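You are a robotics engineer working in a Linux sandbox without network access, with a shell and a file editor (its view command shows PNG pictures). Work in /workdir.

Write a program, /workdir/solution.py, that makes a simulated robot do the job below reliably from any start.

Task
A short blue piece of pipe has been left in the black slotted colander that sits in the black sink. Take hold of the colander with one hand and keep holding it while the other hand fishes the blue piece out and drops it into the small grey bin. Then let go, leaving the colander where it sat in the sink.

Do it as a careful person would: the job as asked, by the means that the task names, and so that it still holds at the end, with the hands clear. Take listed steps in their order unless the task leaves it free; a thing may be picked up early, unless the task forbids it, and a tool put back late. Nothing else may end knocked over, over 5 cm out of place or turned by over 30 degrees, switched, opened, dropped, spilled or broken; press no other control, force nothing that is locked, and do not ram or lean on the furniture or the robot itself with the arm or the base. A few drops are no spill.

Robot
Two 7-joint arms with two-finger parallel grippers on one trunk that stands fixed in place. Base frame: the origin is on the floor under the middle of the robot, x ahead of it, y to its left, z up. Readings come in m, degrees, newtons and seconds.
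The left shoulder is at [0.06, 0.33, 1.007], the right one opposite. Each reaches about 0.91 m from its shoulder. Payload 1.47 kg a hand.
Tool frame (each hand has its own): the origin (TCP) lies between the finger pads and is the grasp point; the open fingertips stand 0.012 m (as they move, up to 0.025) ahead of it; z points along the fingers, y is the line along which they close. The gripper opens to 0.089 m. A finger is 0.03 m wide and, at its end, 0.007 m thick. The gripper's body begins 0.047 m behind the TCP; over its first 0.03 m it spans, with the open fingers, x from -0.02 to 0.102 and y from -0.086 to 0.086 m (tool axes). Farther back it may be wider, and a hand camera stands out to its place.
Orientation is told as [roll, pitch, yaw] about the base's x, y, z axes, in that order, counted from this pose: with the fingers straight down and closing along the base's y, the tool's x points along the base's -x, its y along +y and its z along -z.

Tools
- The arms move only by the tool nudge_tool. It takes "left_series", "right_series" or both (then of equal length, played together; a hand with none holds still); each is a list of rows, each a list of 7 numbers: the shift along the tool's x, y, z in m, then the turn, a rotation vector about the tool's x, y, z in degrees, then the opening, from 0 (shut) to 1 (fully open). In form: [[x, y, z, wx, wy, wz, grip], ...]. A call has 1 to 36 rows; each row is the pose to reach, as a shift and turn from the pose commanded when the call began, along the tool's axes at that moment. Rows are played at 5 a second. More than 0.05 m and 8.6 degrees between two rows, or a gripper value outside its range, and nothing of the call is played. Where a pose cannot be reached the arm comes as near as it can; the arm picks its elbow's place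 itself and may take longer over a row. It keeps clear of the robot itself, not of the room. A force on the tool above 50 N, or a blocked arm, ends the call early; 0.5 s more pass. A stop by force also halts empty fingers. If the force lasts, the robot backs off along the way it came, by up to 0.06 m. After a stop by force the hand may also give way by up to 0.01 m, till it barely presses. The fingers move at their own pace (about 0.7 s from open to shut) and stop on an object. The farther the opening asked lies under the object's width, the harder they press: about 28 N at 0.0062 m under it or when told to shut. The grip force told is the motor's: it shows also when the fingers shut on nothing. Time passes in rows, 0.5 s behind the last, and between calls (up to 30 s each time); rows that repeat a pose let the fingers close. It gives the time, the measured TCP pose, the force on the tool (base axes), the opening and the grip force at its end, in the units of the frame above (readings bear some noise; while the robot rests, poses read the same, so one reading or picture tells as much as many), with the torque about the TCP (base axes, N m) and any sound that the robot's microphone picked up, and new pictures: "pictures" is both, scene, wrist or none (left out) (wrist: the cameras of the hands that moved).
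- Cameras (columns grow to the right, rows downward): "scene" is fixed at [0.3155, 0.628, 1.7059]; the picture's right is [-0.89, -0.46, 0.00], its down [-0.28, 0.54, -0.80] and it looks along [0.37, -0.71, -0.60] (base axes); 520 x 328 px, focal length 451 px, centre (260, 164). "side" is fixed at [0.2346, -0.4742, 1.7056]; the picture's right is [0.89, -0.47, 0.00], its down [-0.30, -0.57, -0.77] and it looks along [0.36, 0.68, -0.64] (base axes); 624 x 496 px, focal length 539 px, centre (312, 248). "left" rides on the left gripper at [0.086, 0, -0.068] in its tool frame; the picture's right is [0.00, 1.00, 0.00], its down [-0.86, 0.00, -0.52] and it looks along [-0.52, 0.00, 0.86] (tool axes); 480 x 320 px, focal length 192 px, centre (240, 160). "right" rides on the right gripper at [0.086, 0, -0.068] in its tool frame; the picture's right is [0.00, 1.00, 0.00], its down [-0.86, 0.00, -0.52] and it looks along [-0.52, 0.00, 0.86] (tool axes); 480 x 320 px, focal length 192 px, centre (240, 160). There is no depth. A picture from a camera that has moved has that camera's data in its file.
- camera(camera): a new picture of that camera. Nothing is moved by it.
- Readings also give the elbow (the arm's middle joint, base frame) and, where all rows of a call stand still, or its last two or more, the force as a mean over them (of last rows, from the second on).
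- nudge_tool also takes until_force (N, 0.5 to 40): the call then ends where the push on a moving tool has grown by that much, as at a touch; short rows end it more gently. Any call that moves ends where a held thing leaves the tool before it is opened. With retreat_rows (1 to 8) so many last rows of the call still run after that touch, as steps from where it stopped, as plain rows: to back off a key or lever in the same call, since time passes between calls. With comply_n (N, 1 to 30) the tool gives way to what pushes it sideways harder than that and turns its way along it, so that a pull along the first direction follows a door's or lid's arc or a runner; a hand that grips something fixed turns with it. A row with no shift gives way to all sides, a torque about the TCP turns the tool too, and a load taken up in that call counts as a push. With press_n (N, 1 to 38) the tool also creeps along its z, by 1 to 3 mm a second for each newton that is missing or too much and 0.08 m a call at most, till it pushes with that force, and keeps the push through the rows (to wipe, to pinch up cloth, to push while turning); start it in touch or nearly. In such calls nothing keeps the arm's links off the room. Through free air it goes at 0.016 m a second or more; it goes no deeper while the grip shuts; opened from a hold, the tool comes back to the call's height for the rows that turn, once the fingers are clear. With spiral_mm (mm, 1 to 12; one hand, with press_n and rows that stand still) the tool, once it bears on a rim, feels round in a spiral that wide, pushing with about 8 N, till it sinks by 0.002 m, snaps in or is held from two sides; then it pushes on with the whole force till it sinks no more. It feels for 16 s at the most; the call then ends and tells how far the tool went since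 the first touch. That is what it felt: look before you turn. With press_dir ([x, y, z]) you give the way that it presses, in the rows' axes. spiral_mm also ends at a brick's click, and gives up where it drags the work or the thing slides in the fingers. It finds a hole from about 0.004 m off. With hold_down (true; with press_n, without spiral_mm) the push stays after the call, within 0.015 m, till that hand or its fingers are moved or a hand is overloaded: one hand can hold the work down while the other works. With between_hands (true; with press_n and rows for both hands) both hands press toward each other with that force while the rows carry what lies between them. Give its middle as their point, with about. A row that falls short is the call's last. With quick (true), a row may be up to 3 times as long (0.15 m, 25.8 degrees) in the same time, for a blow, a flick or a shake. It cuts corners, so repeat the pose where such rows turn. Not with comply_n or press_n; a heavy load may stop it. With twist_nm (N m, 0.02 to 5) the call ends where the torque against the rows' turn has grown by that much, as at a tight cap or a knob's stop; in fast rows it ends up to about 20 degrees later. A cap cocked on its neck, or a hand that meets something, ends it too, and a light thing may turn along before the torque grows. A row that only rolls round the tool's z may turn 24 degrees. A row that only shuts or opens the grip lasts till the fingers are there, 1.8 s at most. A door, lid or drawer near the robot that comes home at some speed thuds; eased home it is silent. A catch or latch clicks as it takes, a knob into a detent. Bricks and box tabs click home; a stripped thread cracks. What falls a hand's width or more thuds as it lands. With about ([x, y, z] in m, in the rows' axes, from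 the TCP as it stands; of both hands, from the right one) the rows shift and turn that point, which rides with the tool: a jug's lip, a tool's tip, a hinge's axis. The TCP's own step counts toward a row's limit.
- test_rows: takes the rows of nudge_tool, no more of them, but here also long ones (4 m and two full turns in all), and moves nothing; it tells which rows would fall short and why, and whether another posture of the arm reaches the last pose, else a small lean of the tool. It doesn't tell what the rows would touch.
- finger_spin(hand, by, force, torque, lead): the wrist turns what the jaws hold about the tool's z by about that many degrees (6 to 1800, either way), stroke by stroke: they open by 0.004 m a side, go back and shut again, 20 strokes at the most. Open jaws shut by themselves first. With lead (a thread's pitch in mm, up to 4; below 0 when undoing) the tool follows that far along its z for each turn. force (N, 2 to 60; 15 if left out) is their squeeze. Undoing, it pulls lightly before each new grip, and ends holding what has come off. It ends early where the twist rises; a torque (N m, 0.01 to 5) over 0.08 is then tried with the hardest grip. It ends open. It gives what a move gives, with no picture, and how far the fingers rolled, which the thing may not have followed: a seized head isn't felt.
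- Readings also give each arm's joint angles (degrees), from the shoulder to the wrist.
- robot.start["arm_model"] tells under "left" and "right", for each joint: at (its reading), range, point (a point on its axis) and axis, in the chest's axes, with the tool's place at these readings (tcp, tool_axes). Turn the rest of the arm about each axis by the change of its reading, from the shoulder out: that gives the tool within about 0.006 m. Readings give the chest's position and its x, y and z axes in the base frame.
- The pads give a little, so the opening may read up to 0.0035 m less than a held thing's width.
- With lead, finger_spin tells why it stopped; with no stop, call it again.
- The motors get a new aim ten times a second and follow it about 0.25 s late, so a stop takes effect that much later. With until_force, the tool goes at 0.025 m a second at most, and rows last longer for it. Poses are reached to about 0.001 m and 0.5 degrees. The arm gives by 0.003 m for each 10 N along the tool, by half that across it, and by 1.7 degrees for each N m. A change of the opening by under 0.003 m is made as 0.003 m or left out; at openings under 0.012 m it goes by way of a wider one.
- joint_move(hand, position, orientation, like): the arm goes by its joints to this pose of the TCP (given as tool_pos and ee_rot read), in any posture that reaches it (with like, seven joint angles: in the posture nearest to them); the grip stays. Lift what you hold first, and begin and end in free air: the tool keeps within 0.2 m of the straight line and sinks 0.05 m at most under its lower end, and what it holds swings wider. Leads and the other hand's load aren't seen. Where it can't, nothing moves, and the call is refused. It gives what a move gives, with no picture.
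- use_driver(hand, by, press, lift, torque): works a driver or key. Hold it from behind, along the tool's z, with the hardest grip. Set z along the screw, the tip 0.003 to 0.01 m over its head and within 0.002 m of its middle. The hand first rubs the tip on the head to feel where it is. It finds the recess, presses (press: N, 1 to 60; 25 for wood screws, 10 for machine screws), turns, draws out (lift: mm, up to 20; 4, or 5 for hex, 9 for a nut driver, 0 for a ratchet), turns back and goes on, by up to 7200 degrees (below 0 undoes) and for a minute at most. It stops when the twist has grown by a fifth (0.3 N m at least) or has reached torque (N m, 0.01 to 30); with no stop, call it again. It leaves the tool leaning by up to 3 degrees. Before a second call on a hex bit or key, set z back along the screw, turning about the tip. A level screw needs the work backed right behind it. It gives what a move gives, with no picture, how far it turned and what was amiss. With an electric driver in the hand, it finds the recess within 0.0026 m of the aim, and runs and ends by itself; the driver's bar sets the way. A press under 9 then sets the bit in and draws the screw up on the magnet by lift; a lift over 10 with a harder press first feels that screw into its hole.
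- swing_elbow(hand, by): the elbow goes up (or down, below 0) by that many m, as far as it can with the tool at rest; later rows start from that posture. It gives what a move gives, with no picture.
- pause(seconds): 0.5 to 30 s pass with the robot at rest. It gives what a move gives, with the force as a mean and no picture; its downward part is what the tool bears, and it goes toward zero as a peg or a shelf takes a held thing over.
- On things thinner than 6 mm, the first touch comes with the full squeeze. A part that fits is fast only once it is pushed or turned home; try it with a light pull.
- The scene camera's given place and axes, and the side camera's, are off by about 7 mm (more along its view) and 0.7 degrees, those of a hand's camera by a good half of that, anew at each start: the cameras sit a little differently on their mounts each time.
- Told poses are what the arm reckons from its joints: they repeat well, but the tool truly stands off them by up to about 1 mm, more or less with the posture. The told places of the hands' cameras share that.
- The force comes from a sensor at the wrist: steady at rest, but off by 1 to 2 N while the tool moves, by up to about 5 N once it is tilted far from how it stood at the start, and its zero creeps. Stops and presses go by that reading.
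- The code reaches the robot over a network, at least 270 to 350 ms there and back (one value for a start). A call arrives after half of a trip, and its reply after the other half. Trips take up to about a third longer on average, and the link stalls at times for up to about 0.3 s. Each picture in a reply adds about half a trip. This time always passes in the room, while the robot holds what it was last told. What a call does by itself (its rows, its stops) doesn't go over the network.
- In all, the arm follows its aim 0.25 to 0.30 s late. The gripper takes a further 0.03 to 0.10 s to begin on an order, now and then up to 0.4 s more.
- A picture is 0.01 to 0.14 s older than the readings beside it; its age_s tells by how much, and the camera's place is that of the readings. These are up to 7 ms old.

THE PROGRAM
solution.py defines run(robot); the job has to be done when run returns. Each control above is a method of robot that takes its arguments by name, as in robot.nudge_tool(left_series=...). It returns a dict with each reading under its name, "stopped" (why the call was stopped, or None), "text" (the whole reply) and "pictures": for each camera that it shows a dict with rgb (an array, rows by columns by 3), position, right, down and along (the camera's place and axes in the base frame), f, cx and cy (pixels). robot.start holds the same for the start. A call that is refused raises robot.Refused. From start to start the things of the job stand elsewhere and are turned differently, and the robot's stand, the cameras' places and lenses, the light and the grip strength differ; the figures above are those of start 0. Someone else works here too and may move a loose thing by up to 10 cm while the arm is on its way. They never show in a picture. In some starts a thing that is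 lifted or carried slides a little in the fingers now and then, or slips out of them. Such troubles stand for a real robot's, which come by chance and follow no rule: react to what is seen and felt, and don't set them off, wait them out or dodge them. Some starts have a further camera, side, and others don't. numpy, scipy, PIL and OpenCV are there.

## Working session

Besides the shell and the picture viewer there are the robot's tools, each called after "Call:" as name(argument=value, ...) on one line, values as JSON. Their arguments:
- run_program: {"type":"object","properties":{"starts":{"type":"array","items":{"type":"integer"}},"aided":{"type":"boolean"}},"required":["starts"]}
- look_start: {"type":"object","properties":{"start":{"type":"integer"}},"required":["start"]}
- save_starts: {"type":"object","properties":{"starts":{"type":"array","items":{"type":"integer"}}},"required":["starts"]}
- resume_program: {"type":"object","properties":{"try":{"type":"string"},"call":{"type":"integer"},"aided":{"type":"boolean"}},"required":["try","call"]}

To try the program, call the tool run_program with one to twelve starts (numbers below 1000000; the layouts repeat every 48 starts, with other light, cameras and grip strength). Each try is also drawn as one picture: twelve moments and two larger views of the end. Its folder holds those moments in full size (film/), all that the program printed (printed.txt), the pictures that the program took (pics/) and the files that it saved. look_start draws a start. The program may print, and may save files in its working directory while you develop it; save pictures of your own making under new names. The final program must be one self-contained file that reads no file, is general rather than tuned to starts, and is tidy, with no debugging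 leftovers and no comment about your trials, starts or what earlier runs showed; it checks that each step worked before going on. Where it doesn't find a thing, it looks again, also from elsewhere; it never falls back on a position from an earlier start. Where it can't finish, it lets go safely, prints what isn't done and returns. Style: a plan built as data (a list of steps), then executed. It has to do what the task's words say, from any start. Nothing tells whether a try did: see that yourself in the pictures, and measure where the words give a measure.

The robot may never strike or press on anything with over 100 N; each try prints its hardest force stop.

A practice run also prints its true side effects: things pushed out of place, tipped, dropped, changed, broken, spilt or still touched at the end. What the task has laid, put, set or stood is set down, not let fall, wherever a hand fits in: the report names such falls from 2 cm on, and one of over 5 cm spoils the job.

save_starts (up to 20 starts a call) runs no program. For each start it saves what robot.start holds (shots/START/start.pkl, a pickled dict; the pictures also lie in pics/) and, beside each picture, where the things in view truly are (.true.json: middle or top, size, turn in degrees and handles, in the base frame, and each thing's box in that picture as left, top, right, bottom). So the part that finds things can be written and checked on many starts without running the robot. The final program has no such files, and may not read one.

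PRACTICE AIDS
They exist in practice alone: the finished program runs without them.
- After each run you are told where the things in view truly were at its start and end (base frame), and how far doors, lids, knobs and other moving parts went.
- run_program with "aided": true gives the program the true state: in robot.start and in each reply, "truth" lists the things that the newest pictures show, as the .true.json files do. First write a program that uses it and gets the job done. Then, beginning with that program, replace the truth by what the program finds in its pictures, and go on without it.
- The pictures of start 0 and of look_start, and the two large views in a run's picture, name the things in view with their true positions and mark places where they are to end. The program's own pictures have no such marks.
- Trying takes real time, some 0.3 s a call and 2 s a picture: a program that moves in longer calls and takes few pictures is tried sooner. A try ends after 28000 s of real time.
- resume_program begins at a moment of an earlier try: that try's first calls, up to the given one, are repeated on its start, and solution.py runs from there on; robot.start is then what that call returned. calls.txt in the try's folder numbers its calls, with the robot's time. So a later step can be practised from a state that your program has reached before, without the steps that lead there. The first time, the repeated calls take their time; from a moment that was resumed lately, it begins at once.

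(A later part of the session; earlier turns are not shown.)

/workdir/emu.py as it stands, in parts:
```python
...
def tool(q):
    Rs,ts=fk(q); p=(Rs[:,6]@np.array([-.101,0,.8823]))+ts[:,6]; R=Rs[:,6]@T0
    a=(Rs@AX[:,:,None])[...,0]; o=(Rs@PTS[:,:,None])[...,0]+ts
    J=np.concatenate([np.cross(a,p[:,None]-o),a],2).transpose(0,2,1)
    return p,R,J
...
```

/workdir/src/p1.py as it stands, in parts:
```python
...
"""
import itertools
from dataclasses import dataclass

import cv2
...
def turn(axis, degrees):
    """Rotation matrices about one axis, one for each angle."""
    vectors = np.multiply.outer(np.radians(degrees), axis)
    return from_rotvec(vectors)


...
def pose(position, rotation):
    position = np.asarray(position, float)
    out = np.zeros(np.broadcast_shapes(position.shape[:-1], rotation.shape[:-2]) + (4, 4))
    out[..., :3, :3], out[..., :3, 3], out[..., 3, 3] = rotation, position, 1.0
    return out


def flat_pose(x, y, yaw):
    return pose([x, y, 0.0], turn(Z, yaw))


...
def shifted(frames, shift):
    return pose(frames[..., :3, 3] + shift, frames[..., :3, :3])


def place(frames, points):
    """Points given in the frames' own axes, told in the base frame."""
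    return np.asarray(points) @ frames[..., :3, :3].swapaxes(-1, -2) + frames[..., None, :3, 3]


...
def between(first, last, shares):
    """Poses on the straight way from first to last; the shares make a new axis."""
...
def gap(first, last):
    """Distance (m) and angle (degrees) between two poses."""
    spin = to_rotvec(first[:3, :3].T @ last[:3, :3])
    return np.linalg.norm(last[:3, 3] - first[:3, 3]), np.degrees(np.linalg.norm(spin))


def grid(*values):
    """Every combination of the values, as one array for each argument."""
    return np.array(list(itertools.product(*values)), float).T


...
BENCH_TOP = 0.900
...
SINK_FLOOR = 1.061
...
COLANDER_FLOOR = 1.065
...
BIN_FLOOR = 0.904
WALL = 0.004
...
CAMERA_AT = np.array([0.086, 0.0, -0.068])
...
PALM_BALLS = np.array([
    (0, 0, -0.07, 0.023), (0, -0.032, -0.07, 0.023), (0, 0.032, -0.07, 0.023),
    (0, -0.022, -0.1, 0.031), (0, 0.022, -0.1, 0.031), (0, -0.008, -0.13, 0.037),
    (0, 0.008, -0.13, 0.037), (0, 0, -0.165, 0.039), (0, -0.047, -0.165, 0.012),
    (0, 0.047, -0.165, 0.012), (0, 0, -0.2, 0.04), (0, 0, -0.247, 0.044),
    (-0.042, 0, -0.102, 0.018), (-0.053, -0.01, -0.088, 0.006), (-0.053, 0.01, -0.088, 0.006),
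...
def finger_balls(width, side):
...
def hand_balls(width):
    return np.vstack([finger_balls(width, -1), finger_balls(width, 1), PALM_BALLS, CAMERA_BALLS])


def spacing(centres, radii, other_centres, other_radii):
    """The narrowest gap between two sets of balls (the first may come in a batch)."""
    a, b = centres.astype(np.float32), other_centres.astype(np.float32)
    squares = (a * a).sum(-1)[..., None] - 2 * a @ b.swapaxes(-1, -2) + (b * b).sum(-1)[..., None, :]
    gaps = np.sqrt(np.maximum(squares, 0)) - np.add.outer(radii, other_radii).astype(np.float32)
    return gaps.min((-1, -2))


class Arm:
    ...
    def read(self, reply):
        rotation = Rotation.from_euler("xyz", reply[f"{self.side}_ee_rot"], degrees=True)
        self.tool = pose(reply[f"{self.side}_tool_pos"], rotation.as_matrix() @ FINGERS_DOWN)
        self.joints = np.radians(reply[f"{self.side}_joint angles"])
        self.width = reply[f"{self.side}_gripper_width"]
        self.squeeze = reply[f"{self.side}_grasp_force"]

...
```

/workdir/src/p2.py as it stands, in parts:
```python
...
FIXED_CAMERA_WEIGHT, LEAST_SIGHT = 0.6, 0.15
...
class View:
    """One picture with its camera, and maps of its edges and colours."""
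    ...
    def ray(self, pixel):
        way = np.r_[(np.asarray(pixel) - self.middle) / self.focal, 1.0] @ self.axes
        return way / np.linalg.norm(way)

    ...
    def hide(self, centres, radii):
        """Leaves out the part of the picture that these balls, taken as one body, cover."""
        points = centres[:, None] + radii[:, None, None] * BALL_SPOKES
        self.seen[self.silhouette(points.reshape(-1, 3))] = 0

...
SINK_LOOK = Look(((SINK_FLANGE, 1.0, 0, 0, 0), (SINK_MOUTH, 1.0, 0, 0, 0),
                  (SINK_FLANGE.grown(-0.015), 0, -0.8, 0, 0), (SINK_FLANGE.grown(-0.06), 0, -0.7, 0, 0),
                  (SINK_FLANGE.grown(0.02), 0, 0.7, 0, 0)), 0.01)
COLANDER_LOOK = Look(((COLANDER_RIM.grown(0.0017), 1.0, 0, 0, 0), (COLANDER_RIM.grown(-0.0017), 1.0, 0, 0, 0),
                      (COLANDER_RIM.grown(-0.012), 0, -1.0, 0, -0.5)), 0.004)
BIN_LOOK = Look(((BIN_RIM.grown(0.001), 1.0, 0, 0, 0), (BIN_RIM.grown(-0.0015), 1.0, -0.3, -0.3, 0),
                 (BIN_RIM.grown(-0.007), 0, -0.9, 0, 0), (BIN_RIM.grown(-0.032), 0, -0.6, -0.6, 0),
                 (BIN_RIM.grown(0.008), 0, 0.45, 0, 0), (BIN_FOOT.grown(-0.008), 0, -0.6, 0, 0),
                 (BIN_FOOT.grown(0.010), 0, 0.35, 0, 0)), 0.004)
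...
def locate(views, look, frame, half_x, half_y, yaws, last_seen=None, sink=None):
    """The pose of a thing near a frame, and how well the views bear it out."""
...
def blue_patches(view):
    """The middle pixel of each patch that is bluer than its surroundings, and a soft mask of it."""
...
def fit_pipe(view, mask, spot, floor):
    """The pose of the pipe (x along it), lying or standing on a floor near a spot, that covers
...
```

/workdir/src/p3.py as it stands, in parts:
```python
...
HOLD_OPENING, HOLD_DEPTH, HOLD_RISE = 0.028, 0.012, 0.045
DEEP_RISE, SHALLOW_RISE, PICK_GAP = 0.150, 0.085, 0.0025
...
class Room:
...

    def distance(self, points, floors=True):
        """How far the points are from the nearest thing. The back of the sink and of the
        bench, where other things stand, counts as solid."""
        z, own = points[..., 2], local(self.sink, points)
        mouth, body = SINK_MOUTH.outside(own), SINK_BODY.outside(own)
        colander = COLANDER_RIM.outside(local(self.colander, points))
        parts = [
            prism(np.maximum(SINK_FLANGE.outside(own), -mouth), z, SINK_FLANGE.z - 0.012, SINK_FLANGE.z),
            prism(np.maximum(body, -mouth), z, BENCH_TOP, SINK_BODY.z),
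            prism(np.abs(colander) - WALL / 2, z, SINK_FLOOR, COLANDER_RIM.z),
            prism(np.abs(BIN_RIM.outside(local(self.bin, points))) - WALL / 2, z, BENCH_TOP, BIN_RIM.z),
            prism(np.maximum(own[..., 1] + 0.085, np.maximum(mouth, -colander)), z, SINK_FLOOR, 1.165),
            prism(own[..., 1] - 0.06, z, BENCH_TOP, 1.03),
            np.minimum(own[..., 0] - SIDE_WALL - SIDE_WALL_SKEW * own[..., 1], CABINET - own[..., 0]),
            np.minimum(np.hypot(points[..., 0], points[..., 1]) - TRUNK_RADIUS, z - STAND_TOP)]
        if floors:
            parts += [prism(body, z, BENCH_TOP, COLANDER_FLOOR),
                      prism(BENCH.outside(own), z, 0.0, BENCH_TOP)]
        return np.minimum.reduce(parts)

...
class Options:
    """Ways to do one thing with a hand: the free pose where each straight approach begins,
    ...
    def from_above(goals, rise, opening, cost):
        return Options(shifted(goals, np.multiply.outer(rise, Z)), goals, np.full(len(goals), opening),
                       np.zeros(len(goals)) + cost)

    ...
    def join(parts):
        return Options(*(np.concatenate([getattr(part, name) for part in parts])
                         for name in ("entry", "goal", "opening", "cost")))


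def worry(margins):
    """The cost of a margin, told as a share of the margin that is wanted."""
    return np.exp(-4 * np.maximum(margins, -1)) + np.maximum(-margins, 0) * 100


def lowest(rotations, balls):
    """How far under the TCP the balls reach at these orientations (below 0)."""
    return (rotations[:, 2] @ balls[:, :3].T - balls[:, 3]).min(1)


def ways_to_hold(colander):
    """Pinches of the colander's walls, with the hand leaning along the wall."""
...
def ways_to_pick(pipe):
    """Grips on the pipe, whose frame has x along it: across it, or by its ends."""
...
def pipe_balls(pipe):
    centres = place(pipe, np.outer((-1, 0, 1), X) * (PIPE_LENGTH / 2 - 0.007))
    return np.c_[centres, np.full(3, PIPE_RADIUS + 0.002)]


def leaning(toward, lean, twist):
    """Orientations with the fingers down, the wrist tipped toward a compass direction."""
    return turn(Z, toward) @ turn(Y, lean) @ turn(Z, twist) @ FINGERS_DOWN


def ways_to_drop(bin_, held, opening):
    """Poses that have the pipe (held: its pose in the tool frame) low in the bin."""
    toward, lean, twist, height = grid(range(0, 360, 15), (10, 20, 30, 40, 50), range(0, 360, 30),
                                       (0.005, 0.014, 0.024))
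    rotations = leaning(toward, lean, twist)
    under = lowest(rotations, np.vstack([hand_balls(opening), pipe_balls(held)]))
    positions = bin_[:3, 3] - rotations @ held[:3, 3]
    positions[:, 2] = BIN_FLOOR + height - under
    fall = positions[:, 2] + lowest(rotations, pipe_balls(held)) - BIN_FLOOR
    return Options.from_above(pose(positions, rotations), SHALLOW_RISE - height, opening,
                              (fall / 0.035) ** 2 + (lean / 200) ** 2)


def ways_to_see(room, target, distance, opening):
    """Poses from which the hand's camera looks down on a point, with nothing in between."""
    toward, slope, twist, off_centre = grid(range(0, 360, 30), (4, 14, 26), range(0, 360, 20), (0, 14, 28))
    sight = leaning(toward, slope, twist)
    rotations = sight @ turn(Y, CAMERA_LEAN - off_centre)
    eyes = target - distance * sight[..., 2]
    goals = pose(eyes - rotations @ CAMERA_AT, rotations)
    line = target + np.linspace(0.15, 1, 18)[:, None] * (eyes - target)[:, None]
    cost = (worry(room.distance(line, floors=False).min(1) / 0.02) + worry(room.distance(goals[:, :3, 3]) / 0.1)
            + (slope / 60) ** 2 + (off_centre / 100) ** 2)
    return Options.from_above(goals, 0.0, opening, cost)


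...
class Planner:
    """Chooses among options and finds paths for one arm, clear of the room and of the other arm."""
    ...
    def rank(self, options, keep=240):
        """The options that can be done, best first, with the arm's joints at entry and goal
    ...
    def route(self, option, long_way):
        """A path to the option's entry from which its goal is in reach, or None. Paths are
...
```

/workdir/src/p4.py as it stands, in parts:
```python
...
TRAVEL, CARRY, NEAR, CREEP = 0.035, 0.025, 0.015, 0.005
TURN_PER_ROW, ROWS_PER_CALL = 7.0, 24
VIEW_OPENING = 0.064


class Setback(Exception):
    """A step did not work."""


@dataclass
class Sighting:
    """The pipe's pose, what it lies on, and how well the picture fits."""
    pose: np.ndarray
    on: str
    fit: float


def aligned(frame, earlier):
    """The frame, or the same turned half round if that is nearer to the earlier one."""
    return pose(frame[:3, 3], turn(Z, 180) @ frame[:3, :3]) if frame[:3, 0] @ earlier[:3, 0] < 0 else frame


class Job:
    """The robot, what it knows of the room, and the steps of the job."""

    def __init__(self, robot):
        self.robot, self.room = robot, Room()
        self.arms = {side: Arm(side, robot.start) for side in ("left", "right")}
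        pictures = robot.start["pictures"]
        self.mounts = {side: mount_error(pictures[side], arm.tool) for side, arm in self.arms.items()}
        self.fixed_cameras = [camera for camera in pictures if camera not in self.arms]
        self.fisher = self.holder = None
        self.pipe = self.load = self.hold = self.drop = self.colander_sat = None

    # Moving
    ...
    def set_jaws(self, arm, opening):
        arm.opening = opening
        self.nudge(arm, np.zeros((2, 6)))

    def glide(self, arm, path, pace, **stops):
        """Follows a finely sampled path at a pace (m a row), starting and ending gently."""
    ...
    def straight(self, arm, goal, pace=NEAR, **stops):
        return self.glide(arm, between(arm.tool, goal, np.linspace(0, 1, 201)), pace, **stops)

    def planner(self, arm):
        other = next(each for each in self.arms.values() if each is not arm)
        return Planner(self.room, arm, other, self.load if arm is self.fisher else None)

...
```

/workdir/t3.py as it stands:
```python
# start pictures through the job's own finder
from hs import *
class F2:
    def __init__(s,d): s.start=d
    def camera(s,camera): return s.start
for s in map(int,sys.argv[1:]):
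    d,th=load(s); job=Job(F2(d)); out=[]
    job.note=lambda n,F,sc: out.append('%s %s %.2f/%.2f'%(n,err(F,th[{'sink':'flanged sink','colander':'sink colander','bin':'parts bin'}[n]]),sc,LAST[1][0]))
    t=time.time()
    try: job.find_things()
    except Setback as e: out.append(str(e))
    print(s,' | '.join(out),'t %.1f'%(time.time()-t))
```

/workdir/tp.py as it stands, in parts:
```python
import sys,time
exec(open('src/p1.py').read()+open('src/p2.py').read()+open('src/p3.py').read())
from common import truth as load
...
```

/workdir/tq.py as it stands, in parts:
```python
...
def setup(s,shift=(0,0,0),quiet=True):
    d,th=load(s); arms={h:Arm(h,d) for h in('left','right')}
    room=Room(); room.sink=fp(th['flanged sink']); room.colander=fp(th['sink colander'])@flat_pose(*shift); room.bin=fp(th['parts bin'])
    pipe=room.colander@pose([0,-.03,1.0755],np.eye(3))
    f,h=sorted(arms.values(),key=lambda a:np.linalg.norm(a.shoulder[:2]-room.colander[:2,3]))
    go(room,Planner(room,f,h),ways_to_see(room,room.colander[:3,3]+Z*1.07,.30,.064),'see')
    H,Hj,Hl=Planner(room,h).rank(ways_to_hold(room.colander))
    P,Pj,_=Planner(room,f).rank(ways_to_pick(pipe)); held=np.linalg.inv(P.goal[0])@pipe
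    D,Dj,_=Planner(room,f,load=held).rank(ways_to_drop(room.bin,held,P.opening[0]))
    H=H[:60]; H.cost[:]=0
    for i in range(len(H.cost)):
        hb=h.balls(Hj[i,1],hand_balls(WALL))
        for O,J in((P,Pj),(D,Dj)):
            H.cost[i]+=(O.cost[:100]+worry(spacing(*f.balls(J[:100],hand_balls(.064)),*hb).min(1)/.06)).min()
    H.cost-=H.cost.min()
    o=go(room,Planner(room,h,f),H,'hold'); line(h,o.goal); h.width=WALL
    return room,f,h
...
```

```bash
cd /workdir && python - <<'EOF'
p=open('src/p3.py').read()
a=p.index("def ways_to_drop"); b=p.index("def ways_to_see")
p=p[:a]+'''def ways_to_drop(spot, rise, held, opening):
    """Poses that have the pipe (held: its pose in the tool frame) just over a spot on a floor."""
    toward, lean, twist, height = grid(range(0, 360, 15), (10, 20, 30, 40, 50), range(0, 360, 30),
                                       (0.005, 0.014, 0.024))
    rotations = leaning(toward, lean, twist)
    under = lowest(rotations, np.vstack([hand_balls(opening), pipe_balls(held)]))
    positions = spot - rotations @ held[:3, 3]
    positions[:, 2] = spot[2] + height - under
    fall = positions[:, 2] + lowest(rotations, pipe_balls(held)) - spot[2]
    return Options.from_above(pose(positions, rotations), rise - height, opening,
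                              (fall / 0.035) ** 2 + (lean / 200) ** 2)


'''+p[b:]
p=p.replace('''    def distance(self, points, floors=True):''','''    @property
    def colander_middle(self):
        return self.colander[:3, 3] + COLANDER_FLOOR * Z

    @property
    def bin_middle(self):
        return self.bin[:3, 3] + BIN_FLOOR * Z

    def distance(self, points, floors=True):''')
open('src/p3.py','w').write(p)
for f in('tp.py','tq.py'):
    t=open(f).read().replace("ways_to_drop(room.bin,held","ways_to_drop(room.bin_middle,SHALLOW_RISE,held"); open(f,'w').write(t)

p=open('src/p4.py').read()
a=p.index("    def planner(self, arm):")
head=p[:a]
head=head.replace('''VIEW_OPENING = 0.064
''','''VIEW_OPENING = 0.064
SURE, LIKELY = 0.7, 0.45

# Where both hands go, from where they stood at first, for another look at the room: shift, yaw.
LOOKOUTS = [((-0.04, 0.0, 0.03), 0), ((0.0, 0.0, 0.03), 30), ((0.0, 0.0, 0.03), -30), ((0.05, 0.0, 0.03), 0)]

# Spots that are looked over, in the sink's frame, when the pipe has got away.
HIDING_PLACES = [(0.13, 0.03, SINK_FLOOR), (-0.06, 0.13, SINK_FLOOR), (0.15, 0.26, BENCH_TOP),
                 (-0.2, 0.26, BENCH_TOP), (-0.06, -0.12, SINK_FLOOR)]
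''')
head=head.replace('''def aligned(frame, earlier):
    """The frame, or the same turned half round if that is nearer to the earlier one."""
    return pose(frame[:3, 3], turn(Z, 180) @ frame[:3, :3]) if frame[:3, 0] @ earlier[:3, 0] < 0 else frame
''','''def aligned(frame, earlier):
    """The frame, or the same turned half round if that is nearer to the earlier one."""
    if frame[:3, 0] @ earlier[:3, 0] < 0:
        return pose(frame[:3, 3], turn(Z, 180) @ frame[:3, :3])
    return frame


def near(frame, other, distance, degrees):
    shift, angle = gap(frame, other)
    return shift < distance and angle < degrees
''')
head=head.replace('''        self.fisher = self.holder = None
        self.pipe = self.load = self.hold = self.drop = self.colander_sat = None
''','''        self.first_poses = {arm: arm.tool for arm in self.arms.values()}
        self.lookouts = itertools.cycle(LOOKOUTS)
        self.fisher, self.holder = self.arms.values()
        self.exits = {}             # for a hand that is down among things, the way back out
        self.pipe = None            # the latest sighting of the pipe
        self.load = None            # the pipe's pose in the tool frame while it is held
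        self.release_opening = None
        self.drop = None
        self.colander_sat = None
''')
body='''    def reach_in(self, arm, entry, goal, force):
        """Feels the way down to a goal, and tells why it stopped short, if it did."""
        self.exits[arm] = entry
        return self.straight(arm, goal, CREEP, until_force=force)

    def back_out(self, arm, pace=NEAR):
        if arm in self.exits:
            stopped = self.straight(arm, self.exits[arm], pace)
            if stopped:
                raise Setback(f"the {arm.side} hand was stopped on its way up: {stopped}")
            del self.exits[arm]

    def planner(self, arm):
        other = next(each for each in self.arms.values() if each is not arm)
        return Planner(self.room, arm, other, self.load if arm is self.fisher else None)

    def travel(self, arm, options):
        """Takes the hand to the entry of the best option that a clear path leads to."""
        self.back_out(arm)
        planner, loaded = self.planner(arm), arm is self.fisher and self.load is not None
        ranked, _, long_way = planner.rank(options)
        for i in (i for i in (0, 1, 2, 5, 12, 30) if i < len(ranked)):
            option = ranked[i]
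            path = planner.route(option, long_way[i])
            if path is not None:
                break
        else:
            raise Setback(f"the {arm.side} hand has no clear way there")
        if not loaded and abs(arm.opening - option.opening) > 0.002:
            self.set_jaws(arm, option.opening)
        stopped = self.glide(arm, path, CARRY if loaded else TRAVEL)
        if stopped or not near(arm.tool, option.entry, 0.01, 5):
            raise Setback(f"the {arm.side} hand did not get there: {stopped or 'it fell short'}")
        return option

    def let_go(self, arm, opening, pace=NEAR):
        self.set_jaws(arm, opening)
        if arm is self.fisher:
            self.load = None
        self.back_out(arm, pace)

    # Looking

    def views(self, *cameras):
        """New pictures, with the parts that the arms cover left out."""
        views = []
        for camera in cameras:
            picture = self.robot.camera(camera=camera)["pictures"][camera]
            view = View(picture, 1.0 if camera in self.arms else FIXED_CAMERA_WEIGHT)
            if camera in self.arms:
                view.position += self.arms[camera].tool[:3, :3] @ self.mounts[camera]
            for arm in self.arms.values():
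                for balls in (finger_balls(arm.width, -1), finger_balls(arm.width, 1), PALM_BALLS[:10]):
                    view.hide(place(arm.tool, balls[:, :3]), balls[:, 3] + 0.002)
                centres, radii = arm.balls(arm.joints, PALM_BALLS[10:12])
                for i in range(len(centres) - 1):
                    view.hide(centres[i:i + 2], radii[i:i + 2])
            if self.load is not None:
                balls = pipe_balls(self.fisher.tool @ self.load)
                view.hide(balls[:, :3], balls[:, 3] + 0.003)
            views.append(view)
        return views

    def look_down_on(self, arm, target, distance, tried=()):
        """Brings a hand's camera over a point, away from the views already tried."""
        options = ways_to_see(self.room, target, distance, VIEW_OPENING)
        eyes = place(options.goal, CAMERA_AT[None])[:, 0]
        for earlier in tried:
            options.cost += 0.6 * np.exp(-((eyes - earlier.position) ** 2).sum(1) / 0.07 ** 2)
        self.travel(arm, options)
        return self.views(arm.side)[0]

    def see_colander(self, views, least=SURE):
        room = self.room
        found, score = locate(views, COLANDER_LOOK, room.sink, 0.1, 0.07, range(-30, 31, 3), room.colander)
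        self.note("colander", found, score)
        if score > least:
            room.colander = found
        return score > least

    def see_bin(self, views, least=SURE):
        room = self.room
        found, score = locate(views, BIN_LOOK, room.sink @ flat_pose(0.04, 0.25, 0), 0.36, 0.12,
                              range(0, 180, 6), room.bin, room.sink)
        self.note("bin", found, score)
        if score > least:
            room.bin = found if room.bin is None else aligned(found, room.bin)
        return score > least

    def see_pipe(self, views, least=0.5):
        """Notes the best sighting of the pipe in the views, and tells whether there was one."""
        sightings = []
        for view in views:
            for pixel, mask in blue_patches(view):
                landing = self.room.landing(view.position, view.ray(pixel))
                if landing:
                    on, floor, spot = landing
                    sightings.append(Sighting(*fit_pipe(view, mask, spot, floor), on))
        best = max(sightings, key=lambda sighting: sighting.fit, default=None)
        if best:
            self.note("pipe", best.pose, best.fit, best.on)
        self.pipe = best if best and best.fit > least else None
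        return self.pipe is not None

    def note(self, *what):
        pass

    # What is known

    def holds_colander(self):
        arm = self.holder
        return arm.opening == 0 and 0.0015 < arm.width < 0.009 and arm.squeeze > 5

    def holds_pipe(self):
        return self.fisher.opening == 0 and self.fisher.width > 0.012

    def pipe_in_bin(self):
        return self.pipe is not None and self.pipe.on == "bin"

    def pipe_taken(self):
        return self.holds_pipe() or self.pipe_in_bin()

    def check_both_grips(self):
        if not self.holds_pipe():
            raise Setback("the pipe slipped out of the fingers")
        if not self.holds_colander():
            raise Setback("the colander slipped out of the fingers")

    # Steps

    def find_things(self):
        views = self.views(*self.arms, *self.fixed_cameras)
        sink, score = locate(views, SINK_LOOK, flat_pose(0.65, 0, 0), 0.3, 0.5, range(0, 180, 4))
        self.note("sink", sink, score)
        self.room.sink = sink if sink[:3, 1] @ sink[:3, 3] < 0 else sink @ flat_pose(0, 0, 180)
        if not (score > SURE and self.see_colander(views, LIKELY) and self.see_bin(views)):
            shift, yaw = next(self.lookouts)
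            for arm, first in self.first_poses.items():
                self.straight(arm, pose(first[:3, 3] + shift, turn(Z, yaw) @ first[:3, :3]))
            raise Setback("they are not all in sight")
        self.fisher, self.holder = sorted(
            self.arms.values(), key=lambda arm: np.linalg.norm(arm.shoulder - self.room.colander_middle))

    def look_into_colander(self):
        tried = []
        for _ in range(3):
            tried.append(self.look_down_on(self.fisher, self.room.colander_middle, 0.30, tried))
            if self.see_colander(tried[-1:]) or (len(tried) > 1 and self.see_colander(tried, LIKELY)):
                return
        raise Setback("its rim is not in sight")

    def find_pipe(self):
        arm, room = self.fisher, self.room
        if arm.opening == 0:
            self.let_go(arm, 0.042 if arm in self.exits else VIEW_OPENING)
        self.back_out(arm)
        tried = self.views(arm.side)
        if self.see_pipe(tried):
            return
        spots = [room.colander_middle, room.bin_middle, room.colander_middle, *place(room.sink, HIDING_PLACES)]
        if self.see_pipe(tried + self.views(self.holder.side, *self.fixed_cameras), least=0.2):
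            spots.insert(0, self.pipe.pose[:3, 3])
        for spot in spots:
            try:
                tried.append(self.look_down_on(arm, spot, 0.30, tried))
            except Setback:
                continue
            if self.see_pipe(tried[-1:]):
                return
        raise Setback("it is nowhere in sight")

    def holds_that_leave_room(self):
        """Ways to hold the colander, each with the cost of fishing and dropping beside it."""
        room = self.room
        holds, hold_joints, _ = Planner(room, self.holder).rank(ways_to_hold(room.colander))
        holds, load, work = holds[:60], self.load, []
        if load is None:
            work.append(Planner(room, self.fisher).rank(ways_to_pick(self.pipe.pose)))
            load = pose(0.01 * Z, np.eye(3))
        work.append(Planner(room, self.fisher, load=load).rank(
            ways_to_drop(room.bin_middle, SHALLOW_RISE, load, 0.042)))
        holds.cost[:] = 0
        for options, joints, _ in work:
            fisher = self.fisher.balls(joints[:100], hand_balls(VIEW_OPENING))
            for i in range(len(holds)):
                gaps = spacing(*fisher, *self.holder.balls(hold_joints[i, 1], hand_balls(WALL))).min(1)
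                holds.cost[i] += (options.cost[:100] + worry(gaps / 0.06)).min(initial=2.0)
        holds.cost -= holds.cost.min(initial=np.inf)
        return holds

    def take_hold(self):
        arm, planned = self.holder, self.room.colander
        if arm.opening == 0:
            self.let_go(arm, HOLD_OPENING, CREEP)
        option = self.travel(arm, self.holds_that_leave_room())
        if not (self.see_colander(self.views(*self.arms), LIKELY) and near(planned, self.room.colander, 0.012, 5)):
            raise Setback("it is not where it was")
        correction = self.room.colander @ np.linalg.inv(planned)
        self.straight(arm, correction @ option.entry)
        if not self.reach_in(arm, correction @ option.entry, correction @ option.goal, force=7):
            self.set_jaws(arm, 0.0)
        if not self.holds_colander():
            self.let_go(arm, HOLD_OPENING, CREEP)
            raise Setback("the fingers missed its wall")
        self.colander_sat = self.room.colander

    def corrected(self, option, planned):
        """The entry and goal of a grip on the pipe, moved to where it is seen now."""
        if not self.see_pipe(self.views(self.fisher.side)):
            raise Setback("it is no longer in sight")
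        self.pipe.pose = aligned(self.pipe.pose, planned)
        if not near(planned, self.pipe.pose, 0.008, 12):
            raise Setback("it is not where it was")
        return self.pipe.pose @ np.linalg.inv(planned) @ np.array([option.entry, option.goal])

    def grip_pipe(self):
        arm, planned = self.fisher, self.pipe.pose
        option = self.travel(arm, ways_to_pick(planned))
        entry, goal = self.corrected(option, planned)
        self.exits[arm] = entry
        self.straight(arm, between(entry, goal, (0.7,))[0])
        entry, goal = self.corrected(option, planned)
        self.reach_in(arm, entry, goal, force=6)
        self.set_jaws(arm, 0.0)
        if not self.holds_pipe():
            self.let_go(arm, option.opening)
            raise Setback("the fingers missed it")
        self.load, self.release_opening = np.linalg.inv(arm.tool) @ self.pipe.pose, option.opening

    def lift_pipe(self):
        self.check_both_grips()
        self.back_out(self.fisher)
        self.check_both_grips()

    def bin_still_at(self, planned, cameras):
        return self.see_bin(self.views(*cameras), LIKELY) and near(planned, self.room.bin, 0.015, 10)

    def carry_pipe(self):
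        arm, planned = self.fisher, self.room.bin
        option = self.travel(arm, ways_to_drop(self.room.bin_middle, SHALLOW_RISE, self.load, self.release_opening))
        self.check_both_grips()
        if not self.bin_still_at(planned, [arm.side, *self.fixed_cameras]):
            raise Setback("the bin is not where it was")
        self.drop = shifted(np.array([option.entry, option.goal]), self.room.bin[:3, 3] - planned[:3, 3])

    def drop_pipe(self):
        arm = self.fisher
        self.reach_in(arm, *self.drop, force=6)
        self.check_both_grips()
        if not self.bin_still_at(self.room.bin, [arm.side]):
            raise Setback("the bin is not where it was")
        if arm.tool[2, 3] > self.drop[1, 2, 3] + 0.025:
            raise Setback("something is in the way")
        self.let_go(arm, self.release_opening)
        self.check_pipe_in_bin()

    def check_pipe_in_bin(self):
        self.see_pipe(self.views(self.fisher.side))
        if not self.pipe_in_bin():
            raise Setback("the pipe is not to be seen in the bin")

    def release_colander(self):
        self.let_go(self.holder, HOLD_OPENING, CREEP)

    def stand_clear(self):
        self.look_down_on(self.holder, self.room.colander_middle, 0.36)
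        self.look_down_on(self.fisher, self.room.bin_middle, 0.30)

    def check_colander(self):
        seen = self.see_colander(self.views(self.holder.side), LIKELY)
        if not (seen and near(self.colander_sat, self.room.colander, 0.02, 10)):
            raise Setback("it is not seen where it sat")

    def give_up(self):
        """Lays the pipe back into the colander, if it is held, and frees both hands."""
        arm = self.fisher
        with contextlib.suppress(Setback, self.robot.Refused):
            if self.holds_pipe():
                option = self.travel(arm, ways_to_drop(self.room.colander_middle, DEEP_RISE, self.load,
                                                       self.release_opening))
                self.reach_in(arm, option.entry, option.goal, force=6)
                self.let_go(arm, self.release_opening)
            self.back_out(arm)
        with contextlib.suppress(Setback, self.robot.Refused):
            self.release_colander()


@dataclass(frozen=True)
class Step:
    """What a step is for, the method that does it, the step to go back to if it fails, how
    often it may fail, and when it is not needed."""
    aim: str
    action: Callable
    back_to: Callable
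    tries: int = 4
    unless: Callable = None


PLAN = [
    Step("find the sink, the colander and the bin", Job.find_things, Job.find_things, tries=5),
    Step("look into the colander", Job.look_into_colander, Job.look_into_colander, tries=2, unless=Job.pipe_taken),
    Step("find the pipe", Job.find_pipe, Job.find_pipe, tries=2, unless=Job.holds_pipe),
    Step("take hold of the colander", Job.take_hold, Job.look_into_colander, unless=Job.holds_colander),
    Step("grip the pipe", Job.grip_pipe, Job.find_pipe, tries=10, unless=Job.pipe_taken),
    Step("lift the pipe out", Job.lift_pipe, Job.find_pipe, tries=6, unless=Job.pipe_in_bin),
    Step("carry the pipe to the bin", Job.carry_pipe, Job.find_pipe, tries=8, unless=Job.pipe_in_bin),
    Step("drop the pipe into the bin", Job.drop_pipe, Job.find_pipe, tries=6, unless=Job.pipe_in_bin),
    Step("let go of the colander", Job.release_colander, Job.release_colander),
    Step("move the hands clear", Job.stand_clear, Job.stand_clear, tries=2),
    Step("confirm that the pipe is in the bin", Job.check_pipe_in_bin, Job.find_pipe, tries=2),
    Step("confirm that the colander is in its place", Job.check_colander, Job.stand_clear, tries=2),
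]


def run(robot):
    job, failures, index = Job(robot), collections.Counter(), 0
    while index < len(PLAN):
        step = PLAN[index]
        try:
            if not (step.unless and step.unless(job)):
                step.action(job)
            index += 1
        except (Setback, robot.Refused) as trouble:
            print(f"Could not {step.aim}: {trouble}.")
            failures[step] += 1
            if failures[step] == step.tries:
                job.give_up()
                print("Not done: " + "; ".join(step.aim for step in PLAN[index:]) + ".")
                return
            index = [step.action for step in PLAN].index(step.back_to)
    print("Done: the pipe is in the bin and the colander is where it sat.")
'''
head=head.replace('''    """The pipe's pose, what it lies on, and how well the picture fits."""
    pose: np.ndarray
    on: str
    fit: float
''','''    """The pipe's pose, how well that fits the picture, and what it lies on."""
    pose: np.ndarray
    fit: float
    on: str
''')
open('src/p4.py','w').write(head+body)
p=open('src/p1.py').read()
p=p.replace("import itertools\nfrom dataclasses import dataclass\n","import collections\nimport contextlib\nimport itertools\nfrom dataclasses import dataclass\nfrom typing import Callable\n")
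open('src/p1.py','w').write(p)
EOF
./build.sh dev && (python t3.py $(seq 0 2 47) > o1.txt 2>&1 & python t3.py $(seq 1 2 47) > o2.txt 2>&1; wait; cat o1.txt o2.txt | sort -n | awk '{print}' | cut -c1-170)
```

```text
0 sink [3.2 1.9 0.4] 1.02/0.75 | colander [4.1 1.5 0.6] 1.29/0.00 | bin [ 2.   0.2 -0.4] 1.42/0.00 t 1.3
1 sink [-2.3 -3.  -0.8] 1.07/1.04 | colander [ 0.4 -5.4  0.1] 0.97/0.54 | bin [ 1.9 -1.8  0. ] 1.40/0.59 t 1.3
2 sink [0.9 1.  0. ] 0.91/0.66 | colander [ 1.1  0.8 -0.1] 0.97/0.51 | bin [ 3.9 -3.5 -0.3] 1.30/0.54 t 1.2
3 sink [-1.   1.9 -0.3] 1.09/0.78 | colander [-2.6  2.5 -0.6] 1.13/0.70 | bin [ 0.4 -1.3 -0.3] 1.32/0.75 t 0.9
4 sink [ 0.5 -1.5  0.3] 1.30/0.88 | colander [-0.1 -0.6  0.2] 1.30/0.84 | bin [-1.7 -1.6 -0.6] 1.49/0.47 t 1.3
5 sink [-4.9 -0.7 -0.6] 1.01/0.77 | colander [-7.1  1.1  0.1] 1.22/0.82 | bin [-0.7 -2.6  0.2] 1.41/0.00 t 1.0
6 sink [ 4.9 -1.8  0.6] 1.10/0.79 | colander [ 6.7 -1.3  0.4] 1.24/0.00 | bin [ 3.8 -1.6  0.3] 1.25/0.00 t 1.1
7 sink [-2.1 -0.1  0.1] 1.19/0.89 | colander [-1.1  2.2  1.3] 1.27/0.73 | bin [ 1.6 -0.2  0.3] 1.26/0.85 t 1.2
8 sink [-1.4 -2.   0.2] 1.23/0.90 | colander [-2.3 -4.7 -0.1] 1.52/0.00 | bin [-0.8 -3.5 -0.8] 1.39/0.70 t 1.0
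9 sink [-1.7  0.1 -0.4] 1.23/0.81 | colander [-2.3  0.6 -0.5] 1.22/0.76 | bin [-2.2 -1.2  0.5] 1.14/0.59 t 1.3
10 sink [ 0.1 -0.5  0.2] 1.28/0.92 | colander [-2.6  0.2 -0.4] 1.35/0.92 | bin [ 0.7 -1.8  0.1] 1.31/0.72 t 1.0
11 sink [-4.9  0.4 -0.5] 0.97/0.66 | colander [-5.6 -0.5  0.2] 0.71/0.61 | bin [-1.9  0.7 -0. ] 1.35/0.72 t 1.2
12 sink [-5.1  0.3 -0.1] 1.14/0.81 | colander [-5.4  0.2  0.3] 1.02/0.00 | bin [-1.8  0.2  0. ] 1.52/0.00 t 1.0
13 sink [-1.9 -3.   0.2] 0.99/0.73 | colander [-0.8  2.3  1.5] 0.93/0.57 | bin [-2.7 -2.3  0.5] 1.27/0.00 t 1.2
14 sink [1.4 0.8 0.2] 1.04/0.70 | colander [ 2.7  0.6 -0. ] 1.22/0.00 | bin [-2.5 -1.  -0.3] 1.18/0.67 t 1.3
15 sink [2.5 4.7 0.5] 1.03/0.71 | colander [2.6 2.4 0.5] 1.27/0.00 | bin [-2.8  0.3  0.1] 1.25/0.65 t 1.0
16 sink [-5.2 -2.  -0.1] 1.20/0.90 | colander [-3.8 -1.2 -0.4] 1.32/0.00 | bin [-2.   0.3  0.4] 1.30/0.75 t 1.2
17 sink [ 0.6 -1.9 -0.1] 1.07/0.75 | colander [-2.1 -1.1 -0. ] 1.35/0.00 | bin [ 1.3 -2.1  0.2] 1.40/1.05 t 1.0
18 sink [ 1.  -0.9 -0.2] 1.22/1.00 | colander [-8.9 -1.4  1.3] 1.19/0.88 | bin [-0.7 -3.  -0.1] 1.32/0.69 t 0.9
19 sink [-2.5  1.4 -0. ] 1.32/0.95 | colander [-2.2  0.8  0.2] 1.43/0.97 | bin [0.  2.3 0.6] 1.59/0.69 t 1.3
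20 sink [-0.3 -2.7 -0.1] 1.11/0.78 | colander [-2.2 -1.8 -0.6] 1.11/0.00 | bin [ 0.1 -1.1  0. ] 1.18/0.00 t 1.3
21 sink [0.3 0.2 0.5] 0.87/0.68 | colander [-8.1  2.7 -0.1] 1.04/1.04 | bin [-4.7 -0.8 -0.1] 1.31/0.52 t 1.2
22 sink [-0.6  1.   0.1] 1.04/0.77 | colander [0.7 3.6 0.6] 1.06/0.65 | bin [ 0.2 -0.  -0.8] 1.56/0.87 t 1.0
23 sink [-2.8 -0.  -0.5] 0.96/0.79 | colander [0.4 2.6 0.1] 1.07/0.75 | bin [2.2 0.7 0.3] 1.49/0.57 t 1.3
24 sink [-1.  -0.2  0.1] 0.86/0.63 | colander [-1.8  0.1 -0. ] 1.07/0.69 | bin [ 1.9 -1.   0.6] 1.43/0.73 t 1.2
25 sink [ 4.5 -1.9  0.6] 1.31/0.89 | colander [ 4.7 -1.3  0.9] 1.35/0.87 | bin [ 1.6 -0.5  0.4] 1.34/0.82 t 1.2
26 sink [ 4.6 -0.3  0. ] 1.08/0.85 | colander [ 6.4 -1.9 -0.4] 1.03/0.71 | bin [ 2.4 -0.8  0.1] 1.33/0.76 t 1.2
27 sink [ 1.1 -0.9  0.5] 1.10/0.76 | colander [ 1.3  3.1 -0.5] 1.28/0.83 | bin [ 0.4 -1.   0.5] 1.49/0.77 t 1.2
28 sink [ 1.  -1.9 -0. ] 1.12/0.85 | colander [-1.1 -2.1  0.4] 1.25/0.96 | bin [-0.5 -0.   0.3] 1.33/0.69 t 1.2
29 sink [-4.9  0.2 -0.2] 0.89/0.64 | colander [-5.5  0.3 -0.5] 1.30/0.00 | bin [-1.3 -1.2  0.8] 1.19/0.52 t 1.2
30 sink [-1.3  1.4 -0.6] 1.23/0.85 | colander [2.8 0.2 0.4] 1.29/0.89 | bin [ 0.1 -1.  -0.5] 1.33/0.59 t 1.2
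31 sink [-1.2  1.1 -0. ] 0.96/0.71 | colander [-6.6  2.  -2.3] 0.92/0.72 | bin [ 0.6 -0.6 -0. ] 1.26/0.00 t 1.2
32 sink [-2.8  1.1  0. ] 1.03/0.78 | colander [-1.8 -7.4 -2.9] 0.65/0.56 | bin [-1.1 -0.7 -0.5] 1.43/0.67 t 1.0
33 sink [-1.5 -1.9  0.1] 1.25/0.90 | colander [-4.3 -1.2  0.2] 1.37/0.00 | bin [ 1.5 -1.2  0. ] 1.42/0.00 t 1.3
34 sink [ 0.1 -0.6 -0.2] 1.19/0.92 | colander [ 1.8 -2.1 -0. ] 1.24/1.06 | bin [-0.8  0.3  0.1] 1.46/0.75 t 1.2
35 sink [-1.3  1.3 -0. ] 0.89/0.65 | colander [ 0.1 -0.4  0.5] 1.15/0.00 | bin [ 1.  -1.6 -0.7] 1.40/0.76 t 1.2
36 sink [-0.8 -5.2  0.3] 1.14/0.79 | colander [-5.2 -4.  -0. ] 1.35/0.00 | bin [ 0.7 -2.8  0.3] 1.39/0.66 t 1.3
37 sink [1.9 3.  0.1] 1.46/0.99 | colander [2.1 2.  0.1] 1.44/1.10 | bin [2.4 0.5 1. ] 1.42/0.49 t 1.2
38 sink [-4.3 -2.3  0.4] 1.26/0.91 | colander [-3.8 -0.8  1.5] 1.19/0.00 | bin [-3.5 -2.6  0.3] 1.46/0.95 t 1.3
39 sink [-2.3  0.4  0.6] 0.98/0.74 | colander [10.1  3.2  0.3] 0.89/0.85 | bin [ 1.1  0.1 -0.6] 1.12/0.76 t 1.2
40 sink [ 2.8 -0.8  0.7] 0.87/0.56 | colander [0.9 2.2 0.3] 0.79/0.55 | bin [-1.6 -0.3 -0.4] 1.48/0.57 t 1.0
41 sink [-0.1 -3.1 -0.3] 1.37/1.02 | colander [-2.9 -1.5 -0.4] 1.45/0.00 | bin [-0.2 -1.1 -0.3] 1.41/0.58 t 1.2
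42 sink [-2.4  0.7 -0.8] 1.06/0.73 | colander [ 4.   0.2 -0. ] 1.08/0.70 | bin [-0.7 -2.8 -0.1] 1.44/0.78 t 1.2
43 sink [-3.  -2.8 -0.6] 1.24/0.88 | colander [-4. -3.  0.] 1.31/1.11 | bin [-0.2  1.  -0.6] 1.31/0.60 t 1.2
44 sink [ 0.1 -6.5 -0.2] 1.23/0.94 | colander [ 0.9 -8.  -0.4] 0.88/0.00 | bin [ 0.8 -2.2  0.1] 1.29/0.58 t 1.4
45 sink [-1.9 -1.6  0.3] 1.17/0.77 | colander [-2.2 -1.3 -0.3] 1.30/0.77 | bin [-1.  -1.  -0.2] 1.25/0.87 t 1.2
46 sink [-4.  -2.4  0.3] 1.13/0.76 | colander [ 1.3 -3.   0.2] 0.84/0.00 | bin [-3.8 -5.7  0.4] 1.32/0.49 t 1.3
47 sink [-3.1 -0.2 -0. ] 1.03/0.70 | colander [-1.8  0.7 -0.3] 1.31/0.87 | bin [-2.8  0.1 -0.1] 1.25/0.70 t 1.3
```

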